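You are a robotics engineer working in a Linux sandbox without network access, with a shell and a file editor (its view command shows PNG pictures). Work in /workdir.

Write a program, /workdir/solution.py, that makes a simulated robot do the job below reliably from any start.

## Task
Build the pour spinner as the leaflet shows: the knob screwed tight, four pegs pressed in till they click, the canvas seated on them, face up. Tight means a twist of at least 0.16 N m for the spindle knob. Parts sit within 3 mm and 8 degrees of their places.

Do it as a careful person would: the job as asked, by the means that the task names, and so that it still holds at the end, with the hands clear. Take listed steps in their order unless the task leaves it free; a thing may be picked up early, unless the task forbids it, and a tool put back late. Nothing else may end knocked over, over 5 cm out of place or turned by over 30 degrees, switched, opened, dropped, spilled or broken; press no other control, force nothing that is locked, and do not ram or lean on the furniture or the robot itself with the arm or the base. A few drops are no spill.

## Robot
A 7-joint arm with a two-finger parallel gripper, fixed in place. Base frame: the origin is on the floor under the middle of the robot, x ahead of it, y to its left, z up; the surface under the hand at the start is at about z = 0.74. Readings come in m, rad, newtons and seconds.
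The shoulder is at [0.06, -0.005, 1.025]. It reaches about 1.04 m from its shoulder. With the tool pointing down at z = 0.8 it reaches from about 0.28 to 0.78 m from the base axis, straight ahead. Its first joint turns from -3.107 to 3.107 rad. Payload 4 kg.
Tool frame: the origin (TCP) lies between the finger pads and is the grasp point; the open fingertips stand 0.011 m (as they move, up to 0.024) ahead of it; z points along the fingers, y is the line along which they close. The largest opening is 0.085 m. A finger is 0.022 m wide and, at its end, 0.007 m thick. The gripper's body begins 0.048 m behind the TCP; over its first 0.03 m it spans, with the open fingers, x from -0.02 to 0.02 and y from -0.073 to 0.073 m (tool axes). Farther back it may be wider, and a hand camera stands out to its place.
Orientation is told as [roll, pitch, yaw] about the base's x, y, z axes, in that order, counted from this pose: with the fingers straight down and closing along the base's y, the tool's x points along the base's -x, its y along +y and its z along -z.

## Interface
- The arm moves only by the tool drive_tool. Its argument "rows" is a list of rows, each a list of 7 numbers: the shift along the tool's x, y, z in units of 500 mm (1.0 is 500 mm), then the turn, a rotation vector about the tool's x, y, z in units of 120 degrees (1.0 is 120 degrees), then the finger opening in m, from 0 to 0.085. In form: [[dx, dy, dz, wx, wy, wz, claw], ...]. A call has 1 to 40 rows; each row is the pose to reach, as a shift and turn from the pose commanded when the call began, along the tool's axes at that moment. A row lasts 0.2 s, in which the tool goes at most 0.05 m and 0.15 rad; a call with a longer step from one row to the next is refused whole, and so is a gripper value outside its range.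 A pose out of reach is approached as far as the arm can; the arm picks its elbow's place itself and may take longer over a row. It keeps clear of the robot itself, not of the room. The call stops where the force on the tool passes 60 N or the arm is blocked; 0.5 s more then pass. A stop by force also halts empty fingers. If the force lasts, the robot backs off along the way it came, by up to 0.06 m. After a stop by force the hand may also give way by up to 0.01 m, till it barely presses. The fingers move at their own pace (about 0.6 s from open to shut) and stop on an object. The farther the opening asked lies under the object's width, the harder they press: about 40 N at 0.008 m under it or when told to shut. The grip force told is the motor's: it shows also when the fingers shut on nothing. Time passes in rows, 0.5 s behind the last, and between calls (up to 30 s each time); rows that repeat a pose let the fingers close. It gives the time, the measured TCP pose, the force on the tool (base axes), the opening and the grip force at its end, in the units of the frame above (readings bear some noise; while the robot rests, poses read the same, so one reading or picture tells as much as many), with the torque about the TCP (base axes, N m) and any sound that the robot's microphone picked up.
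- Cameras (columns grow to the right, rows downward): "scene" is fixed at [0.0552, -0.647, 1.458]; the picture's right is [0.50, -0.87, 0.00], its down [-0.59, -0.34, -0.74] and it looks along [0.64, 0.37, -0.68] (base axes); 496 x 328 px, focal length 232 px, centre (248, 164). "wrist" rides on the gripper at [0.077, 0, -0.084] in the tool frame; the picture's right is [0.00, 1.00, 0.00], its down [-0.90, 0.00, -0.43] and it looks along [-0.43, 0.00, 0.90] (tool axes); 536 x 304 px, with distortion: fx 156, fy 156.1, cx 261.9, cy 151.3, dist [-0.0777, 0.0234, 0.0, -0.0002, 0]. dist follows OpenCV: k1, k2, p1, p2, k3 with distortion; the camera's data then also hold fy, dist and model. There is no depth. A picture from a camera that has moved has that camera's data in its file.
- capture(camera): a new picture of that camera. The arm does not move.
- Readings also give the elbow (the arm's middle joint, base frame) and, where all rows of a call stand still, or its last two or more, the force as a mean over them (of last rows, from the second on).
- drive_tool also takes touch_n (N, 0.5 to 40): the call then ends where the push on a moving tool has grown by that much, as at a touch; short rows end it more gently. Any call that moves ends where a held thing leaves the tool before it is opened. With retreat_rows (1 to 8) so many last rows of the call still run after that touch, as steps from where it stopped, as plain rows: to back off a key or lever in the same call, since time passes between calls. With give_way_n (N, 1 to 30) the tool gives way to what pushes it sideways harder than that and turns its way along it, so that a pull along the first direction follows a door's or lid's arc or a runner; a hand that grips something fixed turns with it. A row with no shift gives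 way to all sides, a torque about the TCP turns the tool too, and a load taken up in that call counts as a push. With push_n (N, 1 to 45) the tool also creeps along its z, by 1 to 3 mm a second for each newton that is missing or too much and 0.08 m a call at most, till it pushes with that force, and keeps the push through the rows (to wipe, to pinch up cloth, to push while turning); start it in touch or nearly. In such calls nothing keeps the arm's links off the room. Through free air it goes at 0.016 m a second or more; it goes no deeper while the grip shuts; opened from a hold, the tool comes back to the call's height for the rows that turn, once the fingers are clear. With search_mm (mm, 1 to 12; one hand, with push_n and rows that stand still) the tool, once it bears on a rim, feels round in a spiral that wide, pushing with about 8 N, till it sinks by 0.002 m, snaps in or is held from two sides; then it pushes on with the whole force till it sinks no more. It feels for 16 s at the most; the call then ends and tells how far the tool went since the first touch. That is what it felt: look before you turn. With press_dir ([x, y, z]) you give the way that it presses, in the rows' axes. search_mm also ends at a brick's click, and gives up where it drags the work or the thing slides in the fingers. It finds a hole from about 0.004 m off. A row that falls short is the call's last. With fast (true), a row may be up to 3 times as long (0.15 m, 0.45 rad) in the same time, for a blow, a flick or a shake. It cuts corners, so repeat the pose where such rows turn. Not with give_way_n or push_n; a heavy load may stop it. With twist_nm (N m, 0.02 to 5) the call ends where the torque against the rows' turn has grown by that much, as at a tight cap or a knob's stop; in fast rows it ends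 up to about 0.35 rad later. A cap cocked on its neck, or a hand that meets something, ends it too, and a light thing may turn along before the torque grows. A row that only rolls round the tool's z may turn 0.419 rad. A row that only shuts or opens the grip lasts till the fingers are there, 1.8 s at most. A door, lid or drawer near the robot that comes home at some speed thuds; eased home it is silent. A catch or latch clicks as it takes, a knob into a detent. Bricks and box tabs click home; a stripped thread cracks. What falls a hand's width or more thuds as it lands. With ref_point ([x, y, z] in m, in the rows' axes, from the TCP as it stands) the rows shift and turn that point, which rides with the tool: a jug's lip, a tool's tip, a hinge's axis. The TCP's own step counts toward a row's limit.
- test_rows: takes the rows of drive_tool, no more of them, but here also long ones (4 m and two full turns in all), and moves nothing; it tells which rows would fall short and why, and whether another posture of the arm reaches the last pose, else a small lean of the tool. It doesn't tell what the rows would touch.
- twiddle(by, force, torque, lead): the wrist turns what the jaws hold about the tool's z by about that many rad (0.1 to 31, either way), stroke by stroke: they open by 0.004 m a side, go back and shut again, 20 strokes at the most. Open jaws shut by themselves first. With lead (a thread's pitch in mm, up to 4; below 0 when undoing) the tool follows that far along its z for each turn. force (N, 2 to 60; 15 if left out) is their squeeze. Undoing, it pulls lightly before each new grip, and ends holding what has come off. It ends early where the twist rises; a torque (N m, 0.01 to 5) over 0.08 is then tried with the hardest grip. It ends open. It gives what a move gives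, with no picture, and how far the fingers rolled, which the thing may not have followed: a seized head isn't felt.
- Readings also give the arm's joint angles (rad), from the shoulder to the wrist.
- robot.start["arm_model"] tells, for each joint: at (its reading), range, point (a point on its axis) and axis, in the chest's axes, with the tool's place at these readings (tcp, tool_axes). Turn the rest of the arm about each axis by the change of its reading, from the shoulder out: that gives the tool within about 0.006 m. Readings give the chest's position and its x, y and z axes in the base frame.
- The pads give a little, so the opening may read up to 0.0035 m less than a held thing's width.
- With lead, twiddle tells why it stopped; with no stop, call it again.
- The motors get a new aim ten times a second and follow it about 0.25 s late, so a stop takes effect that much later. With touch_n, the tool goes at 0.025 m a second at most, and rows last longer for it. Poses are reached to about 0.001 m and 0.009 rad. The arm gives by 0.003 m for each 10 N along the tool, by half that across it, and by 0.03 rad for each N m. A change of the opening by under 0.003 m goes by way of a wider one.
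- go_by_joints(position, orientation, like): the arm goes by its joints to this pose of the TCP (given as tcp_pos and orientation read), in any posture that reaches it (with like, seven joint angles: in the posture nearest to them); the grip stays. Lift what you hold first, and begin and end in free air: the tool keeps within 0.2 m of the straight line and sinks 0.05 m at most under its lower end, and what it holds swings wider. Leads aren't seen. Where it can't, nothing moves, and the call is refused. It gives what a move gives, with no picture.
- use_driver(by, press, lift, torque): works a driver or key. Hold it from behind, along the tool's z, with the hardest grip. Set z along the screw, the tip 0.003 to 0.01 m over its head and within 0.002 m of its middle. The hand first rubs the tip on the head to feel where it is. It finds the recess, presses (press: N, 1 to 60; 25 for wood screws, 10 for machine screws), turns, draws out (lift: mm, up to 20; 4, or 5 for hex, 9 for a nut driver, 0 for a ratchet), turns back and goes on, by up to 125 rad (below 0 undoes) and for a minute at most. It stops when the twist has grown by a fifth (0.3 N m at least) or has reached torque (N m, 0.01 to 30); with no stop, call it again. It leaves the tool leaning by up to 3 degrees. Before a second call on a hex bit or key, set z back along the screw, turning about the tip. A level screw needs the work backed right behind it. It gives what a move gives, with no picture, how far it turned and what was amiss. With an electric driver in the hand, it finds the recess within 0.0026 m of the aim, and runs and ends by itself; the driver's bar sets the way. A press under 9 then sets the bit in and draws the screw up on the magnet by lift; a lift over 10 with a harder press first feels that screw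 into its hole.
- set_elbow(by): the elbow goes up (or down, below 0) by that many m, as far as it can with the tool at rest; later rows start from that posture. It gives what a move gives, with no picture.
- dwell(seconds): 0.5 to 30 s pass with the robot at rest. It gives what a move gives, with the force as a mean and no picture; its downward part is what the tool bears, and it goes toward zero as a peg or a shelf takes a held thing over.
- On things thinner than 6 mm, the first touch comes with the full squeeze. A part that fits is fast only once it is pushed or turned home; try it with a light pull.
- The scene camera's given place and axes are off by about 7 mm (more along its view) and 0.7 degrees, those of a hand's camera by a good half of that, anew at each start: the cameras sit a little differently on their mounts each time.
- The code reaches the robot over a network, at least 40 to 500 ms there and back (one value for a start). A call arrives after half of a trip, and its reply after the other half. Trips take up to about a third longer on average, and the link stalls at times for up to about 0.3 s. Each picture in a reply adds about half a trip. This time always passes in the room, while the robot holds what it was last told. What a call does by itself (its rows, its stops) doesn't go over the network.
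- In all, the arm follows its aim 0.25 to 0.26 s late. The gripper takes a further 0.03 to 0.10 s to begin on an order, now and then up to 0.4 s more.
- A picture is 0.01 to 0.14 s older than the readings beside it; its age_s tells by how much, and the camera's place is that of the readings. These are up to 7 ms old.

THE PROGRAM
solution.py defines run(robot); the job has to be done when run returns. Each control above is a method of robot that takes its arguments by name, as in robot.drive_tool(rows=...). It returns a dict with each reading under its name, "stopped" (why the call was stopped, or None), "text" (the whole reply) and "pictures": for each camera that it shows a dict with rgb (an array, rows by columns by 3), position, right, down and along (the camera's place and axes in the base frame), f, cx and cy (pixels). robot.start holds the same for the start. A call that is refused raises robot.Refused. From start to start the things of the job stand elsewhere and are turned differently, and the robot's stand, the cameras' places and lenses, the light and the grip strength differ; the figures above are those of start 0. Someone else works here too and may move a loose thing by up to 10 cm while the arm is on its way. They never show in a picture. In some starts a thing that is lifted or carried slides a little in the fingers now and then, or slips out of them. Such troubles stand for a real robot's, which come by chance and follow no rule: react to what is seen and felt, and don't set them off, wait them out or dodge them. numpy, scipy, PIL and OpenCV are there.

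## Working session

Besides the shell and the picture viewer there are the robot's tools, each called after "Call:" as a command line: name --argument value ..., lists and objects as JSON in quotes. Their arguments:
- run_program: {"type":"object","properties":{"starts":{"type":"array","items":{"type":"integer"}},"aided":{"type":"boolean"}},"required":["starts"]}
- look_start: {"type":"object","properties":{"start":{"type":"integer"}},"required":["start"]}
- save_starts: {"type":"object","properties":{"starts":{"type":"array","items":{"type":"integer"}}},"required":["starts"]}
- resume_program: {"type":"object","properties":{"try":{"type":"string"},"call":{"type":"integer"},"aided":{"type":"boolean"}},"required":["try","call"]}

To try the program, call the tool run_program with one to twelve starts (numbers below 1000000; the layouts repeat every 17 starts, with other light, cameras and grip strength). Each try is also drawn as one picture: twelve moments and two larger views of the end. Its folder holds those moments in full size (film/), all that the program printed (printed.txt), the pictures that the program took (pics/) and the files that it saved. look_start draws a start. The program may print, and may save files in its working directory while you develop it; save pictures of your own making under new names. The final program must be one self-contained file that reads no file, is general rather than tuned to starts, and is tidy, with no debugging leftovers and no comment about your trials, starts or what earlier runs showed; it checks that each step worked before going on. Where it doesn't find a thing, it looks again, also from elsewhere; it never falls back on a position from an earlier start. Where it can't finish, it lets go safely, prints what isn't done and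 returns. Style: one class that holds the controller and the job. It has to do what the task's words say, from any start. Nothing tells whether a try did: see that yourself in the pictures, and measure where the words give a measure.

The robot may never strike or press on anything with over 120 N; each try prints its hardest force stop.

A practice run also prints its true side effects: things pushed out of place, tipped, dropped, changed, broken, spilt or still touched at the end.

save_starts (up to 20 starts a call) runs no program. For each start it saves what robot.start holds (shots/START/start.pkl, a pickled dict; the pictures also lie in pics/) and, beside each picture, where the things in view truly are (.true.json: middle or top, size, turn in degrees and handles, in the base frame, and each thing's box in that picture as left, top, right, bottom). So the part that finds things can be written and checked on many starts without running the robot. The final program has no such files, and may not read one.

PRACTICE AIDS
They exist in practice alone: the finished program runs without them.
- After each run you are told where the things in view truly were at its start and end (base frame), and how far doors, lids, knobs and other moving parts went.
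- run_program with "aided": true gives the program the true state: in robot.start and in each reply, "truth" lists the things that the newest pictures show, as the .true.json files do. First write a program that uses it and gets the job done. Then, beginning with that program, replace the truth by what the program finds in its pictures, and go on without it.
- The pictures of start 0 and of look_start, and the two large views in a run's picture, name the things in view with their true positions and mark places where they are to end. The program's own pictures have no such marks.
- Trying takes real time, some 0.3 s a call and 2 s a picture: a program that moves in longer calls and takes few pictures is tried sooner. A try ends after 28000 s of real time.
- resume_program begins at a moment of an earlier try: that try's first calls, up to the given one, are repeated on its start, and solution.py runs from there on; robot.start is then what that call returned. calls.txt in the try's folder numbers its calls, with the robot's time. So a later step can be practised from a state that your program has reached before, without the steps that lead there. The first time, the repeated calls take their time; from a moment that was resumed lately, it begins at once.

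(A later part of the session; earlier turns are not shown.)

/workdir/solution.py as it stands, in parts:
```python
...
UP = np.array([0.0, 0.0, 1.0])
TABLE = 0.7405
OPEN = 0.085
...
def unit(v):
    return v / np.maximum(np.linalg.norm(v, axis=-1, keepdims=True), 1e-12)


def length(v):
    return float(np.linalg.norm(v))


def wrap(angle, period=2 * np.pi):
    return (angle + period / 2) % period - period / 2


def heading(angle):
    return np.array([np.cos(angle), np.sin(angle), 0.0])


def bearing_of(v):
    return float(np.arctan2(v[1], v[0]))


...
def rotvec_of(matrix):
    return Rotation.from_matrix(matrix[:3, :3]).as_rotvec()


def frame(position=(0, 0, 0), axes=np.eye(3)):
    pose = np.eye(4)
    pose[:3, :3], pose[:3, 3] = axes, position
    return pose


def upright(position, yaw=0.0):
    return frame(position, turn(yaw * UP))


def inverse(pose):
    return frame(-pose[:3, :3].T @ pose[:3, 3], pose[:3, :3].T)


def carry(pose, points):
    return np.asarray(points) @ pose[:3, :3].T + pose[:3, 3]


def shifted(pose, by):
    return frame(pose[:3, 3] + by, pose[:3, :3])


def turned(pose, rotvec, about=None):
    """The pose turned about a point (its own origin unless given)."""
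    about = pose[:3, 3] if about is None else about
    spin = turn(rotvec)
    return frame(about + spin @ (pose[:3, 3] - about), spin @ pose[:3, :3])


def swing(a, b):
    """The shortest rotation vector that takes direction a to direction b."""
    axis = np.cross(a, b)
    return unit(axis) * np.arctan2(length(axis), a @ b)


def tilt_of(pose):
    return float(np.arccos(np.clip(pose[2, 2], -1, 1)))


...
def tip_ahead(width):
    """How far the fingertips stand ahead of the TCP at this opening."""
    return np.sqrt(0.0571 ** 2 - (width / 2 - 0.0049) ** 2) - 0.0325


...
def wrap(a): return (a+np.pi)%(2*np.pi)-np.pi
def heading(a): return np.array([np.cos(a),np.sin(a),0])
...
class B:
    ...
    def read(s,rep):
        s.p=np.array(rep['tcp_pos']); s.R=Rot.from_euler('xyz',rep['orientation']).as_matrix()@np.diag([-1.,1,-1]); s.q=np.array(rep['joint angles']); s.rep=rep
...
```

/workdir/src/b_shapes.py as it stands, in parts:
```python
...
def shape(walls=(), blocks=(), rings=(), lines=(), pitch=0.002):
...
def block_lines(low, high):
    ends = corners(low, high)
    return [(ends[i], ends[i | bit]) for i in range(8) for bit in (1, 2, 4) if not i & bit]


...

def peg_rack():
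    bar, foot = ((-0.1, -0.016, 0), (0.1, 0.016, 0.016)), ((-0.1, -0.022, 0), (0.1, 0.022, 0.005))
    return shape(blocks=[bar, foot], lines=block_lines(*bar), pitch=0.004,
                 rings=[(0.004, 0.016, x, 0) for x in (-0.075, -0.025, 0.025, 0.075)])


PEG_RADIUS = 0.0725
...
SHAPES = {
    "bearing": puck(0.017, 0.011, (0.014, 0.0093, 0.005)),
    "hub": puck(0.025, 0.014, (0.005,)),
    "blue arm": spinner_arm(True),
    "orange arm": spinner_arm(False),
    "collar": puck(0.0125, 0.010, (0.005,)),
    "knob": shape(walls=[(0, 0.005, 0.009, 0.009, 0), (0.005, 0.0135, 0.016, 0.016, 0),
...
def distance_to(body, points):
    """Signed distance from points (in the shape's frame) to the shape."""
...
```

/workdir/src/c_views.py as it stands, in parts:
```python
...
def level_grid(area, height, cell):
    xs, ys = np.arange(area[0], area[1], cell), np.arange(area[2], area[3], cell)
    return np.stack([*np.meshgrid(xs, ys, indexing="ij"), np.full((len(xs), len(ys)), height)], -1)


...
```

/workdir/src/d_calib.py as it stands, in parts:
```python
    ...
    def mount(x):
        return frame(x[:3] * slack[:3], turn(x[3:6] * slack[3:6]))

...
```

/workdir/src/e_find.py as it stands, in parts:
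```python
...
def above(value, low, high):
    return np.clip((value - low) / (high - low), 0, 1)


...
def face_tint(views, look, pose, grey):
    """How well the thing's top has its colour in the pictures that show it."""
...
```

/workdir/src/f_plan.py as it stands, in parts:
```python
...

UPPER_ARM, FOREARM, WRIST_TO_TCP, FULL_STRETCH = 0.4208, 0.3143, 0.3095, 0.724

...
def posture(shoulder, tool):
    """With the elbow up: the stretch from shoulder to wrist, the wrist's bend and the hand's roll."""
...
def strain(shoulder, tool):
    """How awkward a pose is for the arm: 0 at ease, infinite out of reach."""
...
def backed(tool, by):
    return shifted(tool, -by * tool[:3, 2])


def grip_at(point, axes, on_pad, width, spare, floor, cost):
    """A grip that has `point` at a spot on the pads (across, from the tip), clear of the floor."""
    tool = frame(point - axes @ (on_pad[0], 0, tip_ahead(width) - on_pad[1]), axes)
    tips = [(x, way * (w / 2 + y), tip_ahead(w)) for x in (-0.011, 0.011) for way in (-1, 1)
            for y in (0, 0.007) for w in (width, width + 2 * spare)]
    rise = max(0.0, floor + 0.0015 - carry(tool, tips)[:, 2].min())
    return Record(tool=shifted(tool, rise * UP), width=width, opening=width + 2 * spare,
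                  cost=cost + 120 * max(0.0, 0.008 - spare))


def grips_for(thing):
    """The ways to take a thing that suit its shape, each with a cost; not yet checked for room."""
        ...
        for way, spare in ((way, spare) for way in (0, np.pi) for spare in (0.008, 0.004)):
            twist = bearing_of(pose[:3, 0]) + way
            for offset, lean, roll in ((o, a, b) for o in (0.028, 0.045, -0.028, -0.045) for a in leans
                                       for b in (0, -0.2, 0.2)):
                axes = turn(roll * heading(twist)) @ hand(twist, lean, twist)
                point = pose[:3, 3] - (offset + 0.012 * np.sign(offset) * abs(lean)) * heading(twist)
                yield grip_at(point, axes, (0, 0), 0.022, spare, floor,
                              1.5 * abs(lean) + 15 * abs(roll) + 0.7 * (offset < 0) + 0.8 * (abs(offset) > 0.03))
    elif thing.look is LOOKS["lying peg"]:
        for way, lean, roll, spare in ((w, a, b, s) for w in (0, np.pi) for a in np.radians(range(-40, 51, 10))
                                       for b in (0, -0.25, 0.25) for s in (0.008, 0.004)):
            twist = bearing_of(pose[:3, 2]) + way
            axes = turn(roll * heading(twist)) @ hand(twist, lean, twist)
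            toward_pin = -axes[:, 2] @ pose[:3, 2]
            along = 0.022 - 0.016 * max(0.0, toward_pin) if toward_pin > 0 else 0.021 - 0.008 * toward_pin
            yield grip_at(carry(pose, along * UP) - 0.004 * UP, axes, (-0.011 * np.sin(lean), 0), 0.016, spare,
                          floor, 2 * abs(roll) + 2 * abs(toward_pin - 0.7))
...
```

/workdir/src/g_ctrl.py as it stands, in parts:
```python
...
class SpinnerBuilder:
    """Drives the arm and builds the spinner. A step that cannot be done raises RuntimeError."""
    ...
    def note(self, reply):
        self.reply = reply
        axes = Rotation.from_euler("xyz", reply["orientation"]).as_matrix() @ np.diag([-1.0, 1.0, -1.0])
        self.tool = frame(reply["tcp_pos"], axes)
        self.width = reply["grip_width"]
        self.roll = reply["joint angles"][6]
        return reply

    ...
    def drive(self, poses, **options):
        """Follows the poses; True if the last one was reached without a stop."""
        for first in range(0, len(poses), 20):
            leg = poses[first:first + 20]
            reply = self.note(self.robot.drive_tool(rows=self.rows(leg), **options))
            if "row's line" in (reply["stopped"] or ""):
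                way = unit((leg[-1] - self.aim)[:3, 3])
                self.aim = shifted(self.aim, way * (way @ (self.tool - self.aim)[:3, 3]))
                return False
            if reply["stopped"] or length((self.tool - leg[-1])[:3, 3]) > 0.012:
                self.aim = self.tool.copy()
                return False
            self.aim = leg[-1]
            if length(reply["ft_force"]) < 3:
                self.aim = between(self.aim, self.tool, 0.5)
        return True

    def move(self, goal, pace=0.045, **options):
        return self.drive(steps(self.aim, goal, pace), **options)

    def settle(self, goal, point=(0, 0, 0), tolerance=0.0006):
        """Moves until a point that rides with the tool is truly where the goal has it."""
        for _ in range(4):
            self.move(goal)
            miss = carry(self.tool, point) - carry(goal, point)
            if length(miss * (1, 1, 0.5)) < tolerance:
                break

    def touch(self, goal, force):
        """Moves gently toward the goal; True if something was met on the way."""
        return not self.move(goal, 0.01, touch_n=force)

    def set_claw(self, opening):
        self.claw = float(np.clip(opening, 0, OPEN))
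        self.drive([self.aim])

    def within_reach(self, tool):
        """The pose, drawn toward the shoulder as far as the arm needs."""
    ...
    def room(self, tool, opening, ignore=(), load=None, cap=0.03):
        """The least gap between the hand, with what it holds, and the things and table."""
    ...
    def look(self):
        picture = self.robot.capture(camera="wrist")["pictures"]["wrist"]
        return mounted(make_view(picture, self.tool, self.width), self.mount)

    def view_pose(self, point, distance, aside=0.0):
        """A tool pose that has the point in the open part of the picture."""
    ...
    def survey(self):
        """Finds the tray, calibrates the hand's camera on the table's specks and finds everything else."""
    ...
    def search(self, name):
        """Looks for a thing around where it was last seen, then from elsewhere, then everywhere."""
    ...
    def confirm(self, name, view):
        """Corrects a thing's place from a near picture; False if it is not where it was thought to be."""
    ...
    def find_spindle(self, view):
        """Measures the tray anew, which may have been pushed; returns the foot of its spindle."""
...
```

```bash
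cd /workdir; sed -i 's/0.3095, 0.724/0.3095, 0.730/' src/f_plan.py; cat > src/h_job.py <<'EOF'
    def find_rotor(self, view):
        """Measures how the arms are turned on the spindle, and moves the seated pegs along."""
        arms = [name for name in ("blue arm", "orange arm") if name in self.done]
        last = self.things["blue arm"].pose
        guesses = [upright(last[:3, 3], bearing_of(last[:3, 0]) + yaw) for yaw in np.radians(range(-90, 90, 2))]
        tints = np.array([sum(face_tint([view], LOOKS[name], guess @ upright((0, 0, 0), index * np.pi / 2), self.grey)
                              for index, name in enumerate(arms)) for guess in guesses])
        near_best = np.flatnonzero(tints >= 0.9 * tints.max())
        start = guesses[int(np.median(near_best))] if tints[45] < 0.9 * tints.max() else guesses[45]
        others = [(self.things[name].body, self.things[name].pose) for name in self.done[4:]]
        if self.held is not None:
            others.append((self.held.thing.body, self.tool @ self.held.pose))
        result = fit([view], SHAPES["rotor" if len(arms) == 2 else "blue arm"], start,
                     (0.0002, 0.0002, 0.0005, 0.015, 0.015, 0.08), others, (6, 4, 3, 2, 1.5, 1.5))
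        if result.support > 0.3:
            for name in self.done[2:]:
                self.things[name].pose = result.pose @ inverse(last) @ self.things[name].pose
        return result.support > 0.3

    # ------------------------------------------------------------ handling

    def check_hold(self):
        """Notices that the held thing has left the fingers."""
        if self.held is not None and self.width < self.held.width - 0.007:
            held, self.held = self.held, None
            held.thing.pose = upright([*(self.tool @ held.pose)[:2, 3], TABLE])
            self.things[held.name] = held.thing
            raise RuntimeError(f"the {held.name} slipped out of the fingers")

    def check_in_hand(self, view):
        """Measures how the held thing sits in the fingers."""
        held = self.held
        pivot = carry(inverse(held.pose), (0, 0, tip_ahead(held.width) - 0.008))
        result = fit([view], held.thing.body, self.tool @ held.pose, (0.003, 0.0005, 0.001, 0.005, 0.02, 0.005),
                     reaches=(6, 4, 3, 2, 1.5, 1.5), about=pivot, axes=self.tool[:3, :3])
        if result.support > 0.3:
            held.pose = inverse(self.tool) @ result.pose

    def best_place(self, in_hand, width, places, rise):
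        """Of the (cost, pose) places for a thing held like this, the easiest: its cost and pose."""
        rated = []
        for cost, place in places:
            tool = place @ inverse(in_hand)
            rated.append((cost + strain(self.shoulder, tool) + strain(self.shoulder, shifted(tool, rise * UP)), place))
        for cost, place in sorted(rated, key=lambda entry: entry[0]):
            if cost == np.inf:
                break
            if self.room(place @ inverse(in_hand), width + 0.01, ("tray",) + STACK[:2], cap=0.01) > 0.0005:
                return cost, place
        return np.inf, None

    def choose_grip(self, name, places, rise):
        """The easiest grip with room around it, and whether it also serves to set the thing in its place."""
        thing, rated = self.things[name], []
        for grip in grips_for(thing):
            poses = grip.tool, backed(grip.tool, 0.06), shifted(grip.tool, 0.04 * UP)
            grip.cost += max(strain(self.shoulder, pose) for pose in poses)
            rated += [grip] if grip.cost < np.inf else []
        direct, indirect, tried = (np.inf, None), (np.inf, None), 0
        for grip in sorted(rated, key=lambda grip: grip.cost):
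            if grip.cost > min(direct[0], indirect[0] + 6) or tried > 60:
                break
            gap = self.room(grip.tool, grip.opening, (name,), cap=0.012)
            if gap > 0.001:
                gap = min(gap, *(self.room(pose, grip.opening, (name,), cap=0.012) for pose in
                                 (backed(grip.tool, 0.03), backed(grip.tool, 0.06), shifted(grip.tool, 0.03 * UP))))
            if gap > 0.001:
                tried += 1
                cost = grip.cost + 2 * above(gap, 0.008, 0.001)
                onward = self.best_place(inverse(grip.tool) @ thing.pose, grip.width, places, rise)[0]
                onward += np.inf if name == "knob" and tilt_of(-grip.tool) > 0.02 or grip.askew else 0
                direct = min(direct, (cost + onward, grip), key=lambda entry: entry[0])
                indirect = min(indirect, (cost, grip), key=lambda entry: entry[0])
        if indirect[1] is None:
            raise RuntimeError(f"there is no room to take the {name}")
        return direct[1] or indirect[1], direct[1] is not None

    def pick(self, name, places, rise):
        """Takes a thing up so that it can go to one of the places, setting it down between if need be."""
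        for _ in range(7):
            if name not in self.things:
                self.search(name)
            thing = self.things[name]
            planned = thing.pose
            grip, direct = self.choose_grip(name, places, rise)
            self.fly(backed(grip.tool, 0.06), grip.opening)
            view = self.look()
            if not self.confirm(name, view):
                x, y = planned[:2, 3]
                nearby = self.spot(name, [view], (x - 0.2, x + 0.2, y - 0.2, y + 0.2))
                if nearby:
                    self.things[name] = nearby[0]
                else:
                    self.search(name)
            elif self.grasp(name, grip, thing.pose @ inverse(planned) @ grip.tool):
                if direct:
                    return
                self.put_down()
        raise RuntimeError(f"the {name} could not be taken up")

    def grasp(self, name, grip, tool):
        thing = self.things[name]
        self.settle(backed(tool, 0.025))
        if not self.touch(tool, 4) or length((self.tool - tool)[:3, 3]) < 0.002:
            self.settle(tool, tolerance=0.001)
            self.set_claw(0)
            if abs(self.width - grip.width) < 0.005:
                in_hand = inverse(self.tool) @ thing.pose
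                if len(thing.look.yaws) > 1:
                    long_axis = in_hand[:3, 2 if name in PEGS else 0]
                    in_hand = turned(in_hand, swing(long_axis, unit(long_axis * (1, 0, 1))))
                in_hand[1, 3] = 0
                self.held = Record(name=name, thing=self.things.pop(name), pose=in_hand, width=self.width)
                self.move(shifted(self.aim, 0.04 * UP), 0.02)
                self.check_hold()
                return True
            self.set_claw(grip.opening)
        self.move(backed(self.aim, 0.05), 0.02)
        return False

    def let_go(self, pose):
        """Opens the fingers on a thing that now rests at the pose, and draws back."""
        held, self.held = self.held, None
        held.thing.pose = pose
        self.things[held.name] = held.thing
        self.set_claw(held.width + 0.012)
        self.move(self.within_reach(backed(self.aim, 0.05)), 0.02)

    def put_down(self):
        """Sets the held thing on a free spot of the table where it is easy to take again."""
        held, tray = self.held, self.things["tray"].pose[:3, 3]
        if held.name in PEGS:
            held.thing.look = LOOKS["lying peg"]
        spots = []
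        for spot in level_grid((tray[0] - 0.27, tray[0] - 0.04, tray[1] - 0.1, tray[1] + 0.45), TABLE, 0.03).reshape(-1, 3):
            outward = bearing_of(spot - self.shoulder)
            for yaw in (outward + np.pi, outward):
                pose = held.thing.look.pose(spot, yaw)
                if held.name in PEGS:
                    side = inverse(held.pose)[:3, 1]
                    spins = [pose @ upright((0, 0, 0), way * np.pi / 2 - bearing_of(side)) for way in (-1, 1)]
                    pose = max(spins, key=lambda spun: -(spun @ inverse(held.pose))[2, 2])
                points = carry(pose, held.thing.body.points[::4])
                gap = min(distance_to(thing.body, carry(inverse(thing.pose), points)).min() for thing in self.things.values())
                spots.append((8 * above(gap, 0.07, 0.01) + length(spot - tray) + 3 * (yaw == outward), pose))
        place = self.best_place(held.pose, held.width, spots, 0.04)[1]
        if place is None:
            raise RuntimeError(f"there is no free spot to set the {held.name} down")
        tool = place @ inverse(held.pose)
        self.fly(shifted(tool, 0.02 * UP))
        self.touch(shifted(tool, -0.006 * UP), 3)
        held.thing.floor = TABLE
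        self.let_go(place)

    # ------------------------------------------------------------ the job

    def seats(self, name):
        """The (cost, pose) places that a part may take on the spindle."""
        tray = self.things["tray"].pose
        spot = tray[:3, 3] + SEATS[name] * UP
        if name == "orange arm":
            yaw = bearing_of(self.things["blue arm"].pose[:3, 0])
            return [(0, upright(spot, yaw + way * np.pi / 2)) for way in (-1, 1)]
        yaws = np.arange(24) * np.pi / 12
        return [(3 * abs(np.cos(yaw)) * (name == "blue arm"), upright(spot, yaw)) for yaw in yaws]

    def thread_on(self, name):
        """Lowers the held part over the spindle until it meets its seat; returns that seat."""
        held, rise = self.held, SPINDLE_TIP - SEATS[name]
        seat = self.best_place(held.pose, held.width, self.seats(name), rise + 0.015)[1]
        if seat is None:
            raise RuntimeError(f"the {name} cannot reach the spindle")
        nudges = [(0, 0), (0, 0), (2.5, 0), (-2.5, 0), (0, 2.5), (0, -2.5), (5, 0), (-5, 0)]
        for attempt, nudge in enumerate(nudges):
            if attempt < 2:
                self.fly(shifted(seat, (rise + 0.015) * UP) @ inverse(held.pose))
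                view = self.look()
                self.check_in_hand(view)
                self.find_spindle(view)
                if name == "orange arm":
                    self.find_rotor(view)
                seat = min((place for _, place in self.seats(name)),
                           key=lambda place: length(rotvec_of(inverse(place) @ seat)))
            tool = seat @ inverse(held.pose)
            tool = shifted(tool, (nudge[0] * np.cross(tool[:3, 1], -UP) + nudge[1] * tool[:3, 1]) / 1000)
            self.settle(shifted(tool, (rise + 0.005) * UP), held.pose[:3, 3])
            self.touch(shifted(tool, -0.004 * UP), 5)
            self.check_hold()
            depth = TABLE + SPINDLE_TIP - (self.tool @ held.pose)[2, 3]
            if depth > (0.0017 if name == "knob" else 0.007):
                return seat
            self.move(shifted(tool, (rise + 0.005) * UP), 0.02)
        raise RuntimeError(f"the {name} did not go onto the spindle")

    def height_on_spindle(self, name, view):
        """How far a part on the spindle stands above its seat; None if it is not to be seen there."""
        thing = self.things[name]
        start = frame(self.things["tray"].pose[:3, 3] + SEATS[name] * UP, thing.pose[:3, :3])
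        spins = 0.08 * name.endswith("arm")
        fits = [fit([view], thing.body, shifted(start, z * UP), (0.0003, 0.0003, 0.003, 0, 0, spins),
                    [(SHAPES["tray"], self.things["tray"].pose)]) for z in (0, 0.007, 0.014)]
        best = max(fits, key=lambda result: result.support)
        if best.support < 0.3 or face_tint([view], thing.look, best.pose, self.grey) < 0.25:
            return None
        thing.pose = best.pose
        return best.pose[2, 3] - start[2, 3]

    def stack(self, name):
        """Takes one part and seats it on the spindle."""
        self.pick(name, self.seats(name), SPINDLE_TIP - SEATS[name] + 0.015)
        seat = self.thread_on(name)
        if name == "knob":
            self.tighten(seat)
        else:
            self.work_down(seat)
            self.let_go(seat)
        self.fly(self.view_pose(seat[:3, 3], 0.085), OPEN)
        view = self.look()
        self.find_spindle(view)
        height = self.height_on_spindle(name, view)
        if height is None:
            raise RuntimeError(f"the {name} is not on the spindle")
        if height > 0.003:
            print(name, "stands high", height)

    def work_down(self, seat):
        """Wriggles a part that has caught on its way down the spindle."""
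        held = self.held
        for twist in (0, 0.03, -0.03, 0.06, -0.06):
            high = (self.tool @ held.pose)[2, 3] - seat[2, 3]
            if high < 0.003:
                return
            tool = turned(seat, twist * UP) @ inverse(held.pose)
            self.move(shifted(tool, (high + 0.002) * UP), 0.01)
            self.settle(shifted(tool, (high + 0.002) * UP), held.pose[:3, 3])
            self.touch(shifted(tool, -0.004 * UP), 6)
            self.check_hold()

    def tighten(self, seat):
        """Screws the knob down until the twist rises to its torque."""
        held, self.held = self.held, None
        held.thing.pose = seat
        self.things["knob"] = held.thing
        turned_by = 0.0
        for _ in range(6):
            reply = self.note(self.robot.twiddle(by=25, force=15, torque=KNOB_TORQUE, lead=THREAD_MM))
            self.aim, self.claw = self.tool.copy(), self.width
            turned_by += reply["fingers rolled"]
            if "torque asked for" in (reply["stopped"] or ""):
                break
        else:
            raise RuntimeError("the knob did not come tight")
        self.set_claw(0.06)
        self.move(self.within_reach(shifted(self.aim, 0.04 * UP)), 0.02)

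    def holes(self):
        """The (cost, pose) places for a peg in the arms' empty holes."""
        rotor, places = self.things["blue arm"].pose, []
        seated = [self.things[name].pose[:3, 3] for name in self.done if name in PEGS]
        for angle in np.arange(4) * np.pi / 2:
            hole = carry(rotor, PEG_RADIUS * heading(angle) + (0.014 - PIN) * UP)
            if all(length(hole - peg) > 0.03 for peg in seated):
                places += [(0, upright(hole, yaw)) for yaw in np.arange(18) * np.pi / 9]
        return places

    def press_peg(self, name):
        """Takes one peg and presses it into an empty hole until it clicks."""
        self.pick(name, self.holes(), PIN + 0.015)
        held = self.held
        seat = self.best_place(held.pose, held.width, self.holes(), PIN + 0.015)[1]
        if seat is None:
            raise RuntimeError(f"the {name} cannot reach a hole")
        nudges = [(0, 0), (0, 0), (1.5, 0), (-1.5, 0), (0, 1.5), (0, -1.5), (3, 0), (-3, 0)]
        for attempt, nudge in enumerate(nudges):
            self.fly(shifted(seat, (PIN + 0.012) * UP) @ inverse(held.pose))
            view = self.look()
            self.check_in_hand(view)
            self.find_spindle(view)
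            self.find_rotor(view)
            hole = min((place[:3, 3] for _, place in self.holes()), key=lambda spot: length(spot - seat[:3, 3]))
            seat = frame(hole, seat[:3, :3])
            tool = seat @ inverse(held.pose)
            tool = shifted(tool, (nudge[0] * np.cross(tool[:3, 1], -UP) + nudge[1] * tool[:3, 1]) / 1000)
            self.settle(shifted(tool, (PIN + 0.003) * UP), held.pose[:3, 3], 0.0004)
            self.touch(shifted(tool, -0.008 * UP), 2)
            self.check_hold()
            depth = hole[2] + PIN - (self.tool @ held.pose)[2, 3]
            if depth > 0.004 and self.press_home():
                self.move(tool, 0.01)
                self.let_go(seat)
                return
        raise RuntimeError(f"the {name} did not go into its hole")

    def press_home(self):
        """Presses down in short steps until a click is heard or the push grows too hard."""
        for _ in range(14):
            self.aim = shifted(self.aim, 0 * UP)
            self.move(shifted(self.aim, -0.002 * UP), 0.002)
            if self.reply.get("heard"):
                return True
            if self.reply["ft_force"][2] > 19:
                break
        return False

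    def build(self):
        self.survey()
        for name in STACK + PEGS:
            for attempt in range(4):
                try:
                    self.press_peg(name) if name in PEGS else self.stack(name)
                    self.done.append(name)
                    break
                except RuntimeError as trouble:
                    print(trouble)
                    if self.held is not None:
                        self.move(self.within_reach(shifted(self.aim, 0.04 * UP)), 0.02)
                        self.put_down()
            else:
                print("not done:", name)
                return
        self.fly(self.view_pose(self.things["tray"].pose[:3, 3] + 0.1 * UP, 0.1), OPEN)
        self.look()


def run(robot):
    SpinnerBuilder(robot).build()
EOF
python - <<'EOF'
s=open('/workdir/src/b_shapes.py').read()
s=s.replace('''def peg_rack():''','''def crossed_arms():
    half, side, height = 0.088, 0.011, 0.014
    bars = [((-half, -side, 0), (half, side, height)), ((-side, -half, 0), (side, half, height))]
    return shape(blocks=bars, lines=block_lines(*bars[0]) + block_lines(*bars[1]), pitch=0.002,
                 rings=[(0.00415, height, *(PEG_RADIUS * heading(k * np.pi / 2))[:2]) for k in range(4)])


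def peg_rack():''').replace('''    "collar": puck''','''    "rotor": crossed_arms(),
    "collar": puck''')
open('/workdir/src/b_shapes.py','w').write(s)
s=open('/workdir/src/f_plan.py').read()
s=s.replace("opening=width + 2 * spare,\n","opening=width + 2 * spare, askew=abs(axes[2, 1]) > 0.05,\n")
open('/workdir/src/f_plan.py','w').write(s)
EOF
cat > dev/dbg.py <<'EOF'

# ======== debugging wrapper (development only) ========
import pickle, builtins, time, traceback, functools
np.set_printoptions(precision=4, suppress=True, linewidth=220)
_log = open('log.txt', 'w')
def LOG(*a): builtins.print(*a, file=_log, flush=True)
def print(*a): LOG('PRINT', *a); builtins.print(*a)
_N = {'ball bearing':'bearing','hub disc':'hub','brass collar':'collar','blue spinner arm':'blue arm','orange spinner arm':'orange arm','spindle knob':'knob','canvas peg':'peg','square canvas':'canvas','peg rack':'rack','canvas rest':'rest','spinner base':'tray'}
class Rec:
    def __init__(s, r): s.r = r; s.start = r.start; s.Refused = r.Refused; s.n = 0; s.pics = 0; s.truth = r.start.get('truth'); s.f = open('calls.pkl', 'wb'); pickle.dump(r.start, s.f)
    def __getattr__(s, k):
        def f(**kw):
            s.n += 1
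            try: rep = getattr(s.r, k)(**kw)
            except s.Refused as e: LOG('REFUSED', k, e); raise
            pickle.dump((k, kw, rep), s.f); s.f.flush()
            if k == 'capture': s.truth = rep.get('truth'); s.pics += 1
            else:
                odd = {a: b for a, b in rep.items() if not a.startswith('stopped') and a not in ('mean force','tcp_pos','orientation','ft_force','moment','grip_width','gripper_force','time_s','text','pictures','truth','joint angles','elbow','chest position','chest axes',"joints allow a turn about the tool's z of")}
                LOG(f'    #{s.n}', k[:5], len(kw.get('rows', ())), {a: b for a, b in kw.items() if a != 'rows'} or '', rep.get('tcp_pos'), 'F', rep.get('ft_force'), 'w', rep.get('grip_width'), 't', rep.get('time_s'), (rep.get('stopped') or '')[:70], odd or '')
            return rep
        return f
def true_of(b, name, pose):
    kind = 'peg' if name.startswith('peg') else name
    h = SHAPES[kind].points[:, 2].max() if kind != 'tray' else 0.09
    c = carry(pose, h / 2 * UP)
    L = [t for t in b.robot.truth or [] if _N.get(t['name']) == kind]
    if not L: return f'{name} at {c.round(4)} tilt {np.degrees(tilt_of(pose)):.1f}'
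    t = min(L, key=lambda t: length(np.array(t['centre']) - c)); e = (c - np.array(t['centre']) - 0.0005 * UP) * 1000
    y = f" yawerr {np.degrees(wrap(bearing_of(pose[:3,0])-np.radians(t['yaw']),np.pi/2)):.1f}" if kind.endswith('arm') or kind == 'canvas' else ''
    return f"{name} true {t['centre']} err {e.round(1)} tilt {np.degrees(tilt_of(pose)):.1f}/{t['tilt']}{y}"
_fit = fit; _last = [None]
def fit(*a, **k): r = _fit(*a, **k); _last[0] = r; return r
def sup(): return f'sup {_last[0].support:.2f}/{_last[0].seen:.0f}'
def hook(name, after=None, before=None):
    if not hasattr(SpinnerBuilder, name): return
    f = getattr(SpinnerBuilder, name)
    def g(s, *a, **k):
        if before: LOG(before(s, *a))
        t0 = time.process_time(); r = f(s, *a, **k); dt = time.process_time() - t0
        if after: LOG(after(s, r, *a), f'[{dt:.0f}s]' if dt > 3 else '')
        return r
    setattr(SpinnerBuilder, name, g)
def _look(s, r):
    pickle.dump(dict(view=r, things={k: (v.pose) for k, v in s.things.items()}, held=s.held and (s.held.name, s.held.pose), truth=s.robot.truth, grey=s.grey), open(f'v{s.robot.pics:03d}.pkl', 'wb')) if False else None
    pickle.dump(dict(things={k: v.pose for k, v in s.things.items()}, held=s.held and (s.held.name, s.held.pose), truth=s.robot.truth, grey=s.grey, mount=s.mount, tool=s.tool, width=s.width, call=s.robot.n, done=list(s.done)), open(f'v{s.robot.pics:03d}.pkl', 'wb'))
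    return f'  look v{s.robot.pics} #{s.robot.n}'
hook('look', _look)
hook('survey', lambda s, r: 'SURVEY mount ' + str((s.mount[:3, 3] * 1000).round(1)) + '\n' + '\n'.join(f'  {k} {t.pose[:3,3].round(3)} {getattr(t,"score",0):.2f}' for k, t in s.things.items()))
hook('confirm', lambda s, r, n, v: f'  confirm {r} {sup()} ' + true_of(s, n, s.things[n].pose))
hook('check_in_hand', lambda s, r, v: f'  in hand {sup()} {(s.held.pose[:3,3]*1000).round(1)} ' + true_of(s, s.held.name, s.tool @ s.held.pose), lambda s, v: f'  prior         {(s.held.pose[:3,3]*1000).round(1)} ' + true_of(s, s.held.name, s.tool @ s.held.pose))
hook('find_spindle', lambda s, r, v: f'  spindle {sup()} {r[:2]} ' + true_of(s, 'tray', s.things['tray'].pose))
hook('find_rotor', lambda s, r, v: f'  rotor {r} {sup()} yaw {np.degrees(bearing_of(s.things["blue arm"].pose[:3,0])):.1f} ' + true_of(s, 'blue arm', s.things['blue arm'].pose))
hook('height_on_spindle', lambda s, r, n, v: f'  height {r and round(r*1000,1)} ' + true_of(s, n, s.things[n].pose))
hook('choose_grip', lambda s, r, n, *a: f'  grip {n} direct {r[1]} cost {r[0].cost:.2f} lean {np.degrees(tilt_of(-r[0].tool)):.0f} open {r[0].opening:.3f} posture {np.round(posture(s.shoulder,r[0].tool),2)}')
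hook('spot', lambda s, r, n, *a: f'  spot {n} {[(t.pose[:3,3].round(3),round(t.score,2),round(tilt_of(t.pose),1)) for t in r]}')
hook('touch', lambda s, r, *a: f'  touch {r}' + (f' z {(s.tool@s.held.pose)[2,3]-TABLE:.4f}' if s.held else ''))
for _n in ('stack', 'press_peg', 'search', 'put_down', 'by_joints', 'lay_canvas'): hook(_n, None, lambda s, *a, n=_n: f'== {n} {a[0] if a and isinstance(a[0],str) else ""} #{s.robot.n}')
def run(robot):
    b = SpinnerBuilder(Rec(robot))
    try: b.build()
    except Exception: LOG(traceback.format_exc()); raise
    LOG('END', b.done, 'cpu', time.process_time())
EOF
cat > dev/mk <<'EOF'
#!/bin/bash
# mk [clean] : builds solution.py
cd /workdir; cat src/[a-y]_*.py > solution.py; [ "$1" = clean ] || cat dev/dbg.py $1 >> solution.py; python -m py_compile solution.py; wc -l solution.py
EOF
cat > dev/L <<'EOF'
#!/bin/bash
# L start [all] : newest log of that start
cd /workdir; d=$(ls -d runs/*_start$1 | tail -1); if [ -n "$2" ]; then cat $d/log.txt; else grep -v -e '^    #' -e '  look' $d/log.txt; fi | cut -c1-200
EOF
chmod +x dev/mk dev/L; dev/mk
```

```text
1445 solution.py
```

Call:
run_program --starts '[111]' --aided true

```text
start 111: the program ran to its end; ended at 569 s after 302 calls; force stops 0; side effects: none; picture: runs/015_start111/film.png
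truly, at the start (base frame, m): ball bearing middle [0.394, -0.194, 0.745], turned -40.0 degrees; hub disc middle [0.571, 0.075, 0.747], turned -136.0 degrees; brass collar middle [0.704, -0.04, 0.745], turned 85.0 degrees; blue spinner arm middle [0.587, -0.095, 0.747], turned -3.0 degrees; orange spinner arm middle [0.385, 0.007, 0.747], turned 81.0 degrees; square canvas middle [0.598, -0.578, 0.788], turned -79.0 degrees; canvas peg middle [0.408, -0.544, 0.767], turned -18.0 degrees; canvas peg middle [0.448, -0.193, 0.767], turned 86.0 degrees; canvas peg middle [0.353, -0.39, 0.767], turned 64.0 degrees; canvas peg middle [0.729, -0.528, 0.767], turned -147.0 degrees; spindle knob middle [0.593, -0.003, 0.749], turned 165.0 degrees
truly, at the end (base frame, m): hub disc middle [0.621, -0.27, 0.788], turned -168.0 degrees; blue spinner arm middle [0.621, -0.27, 0.802], turned -88.0 degrees; orange spinner arm middle [0.621, -0.27, 0.802], turned 2.0 degrees; square canvas middle [0.598, -0.578, 0.788], turned -79.0 degrees; canvas peg middle [0.618, -0.199, 0.828], turned 22.0 degrees; canvas peg middle [0.549, -0.273, 0.828], turned 86.0 degrees; canvas peg middle [0.623, -0.342, 0.828], turned 83.0 degrees; canvas peg middle [0.692, -0.267, 0.828], turned -107.0 degrees; spindle knob middle [0.621, -0.27, 0.828], turned 136.0 degrees; spinner base middle [0.621, -0.27, 0.785], turned -90.0 degrees; peg rack middle [0.606, -0.46, 0.748], turned -90.0 degrees; pour spinner leaflet middle [0.892, -0.332, 0.873], turned -91.0 degrees; canvas rest middle [0.598, -0.578, 0.76], turned -79.0 degrees
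```

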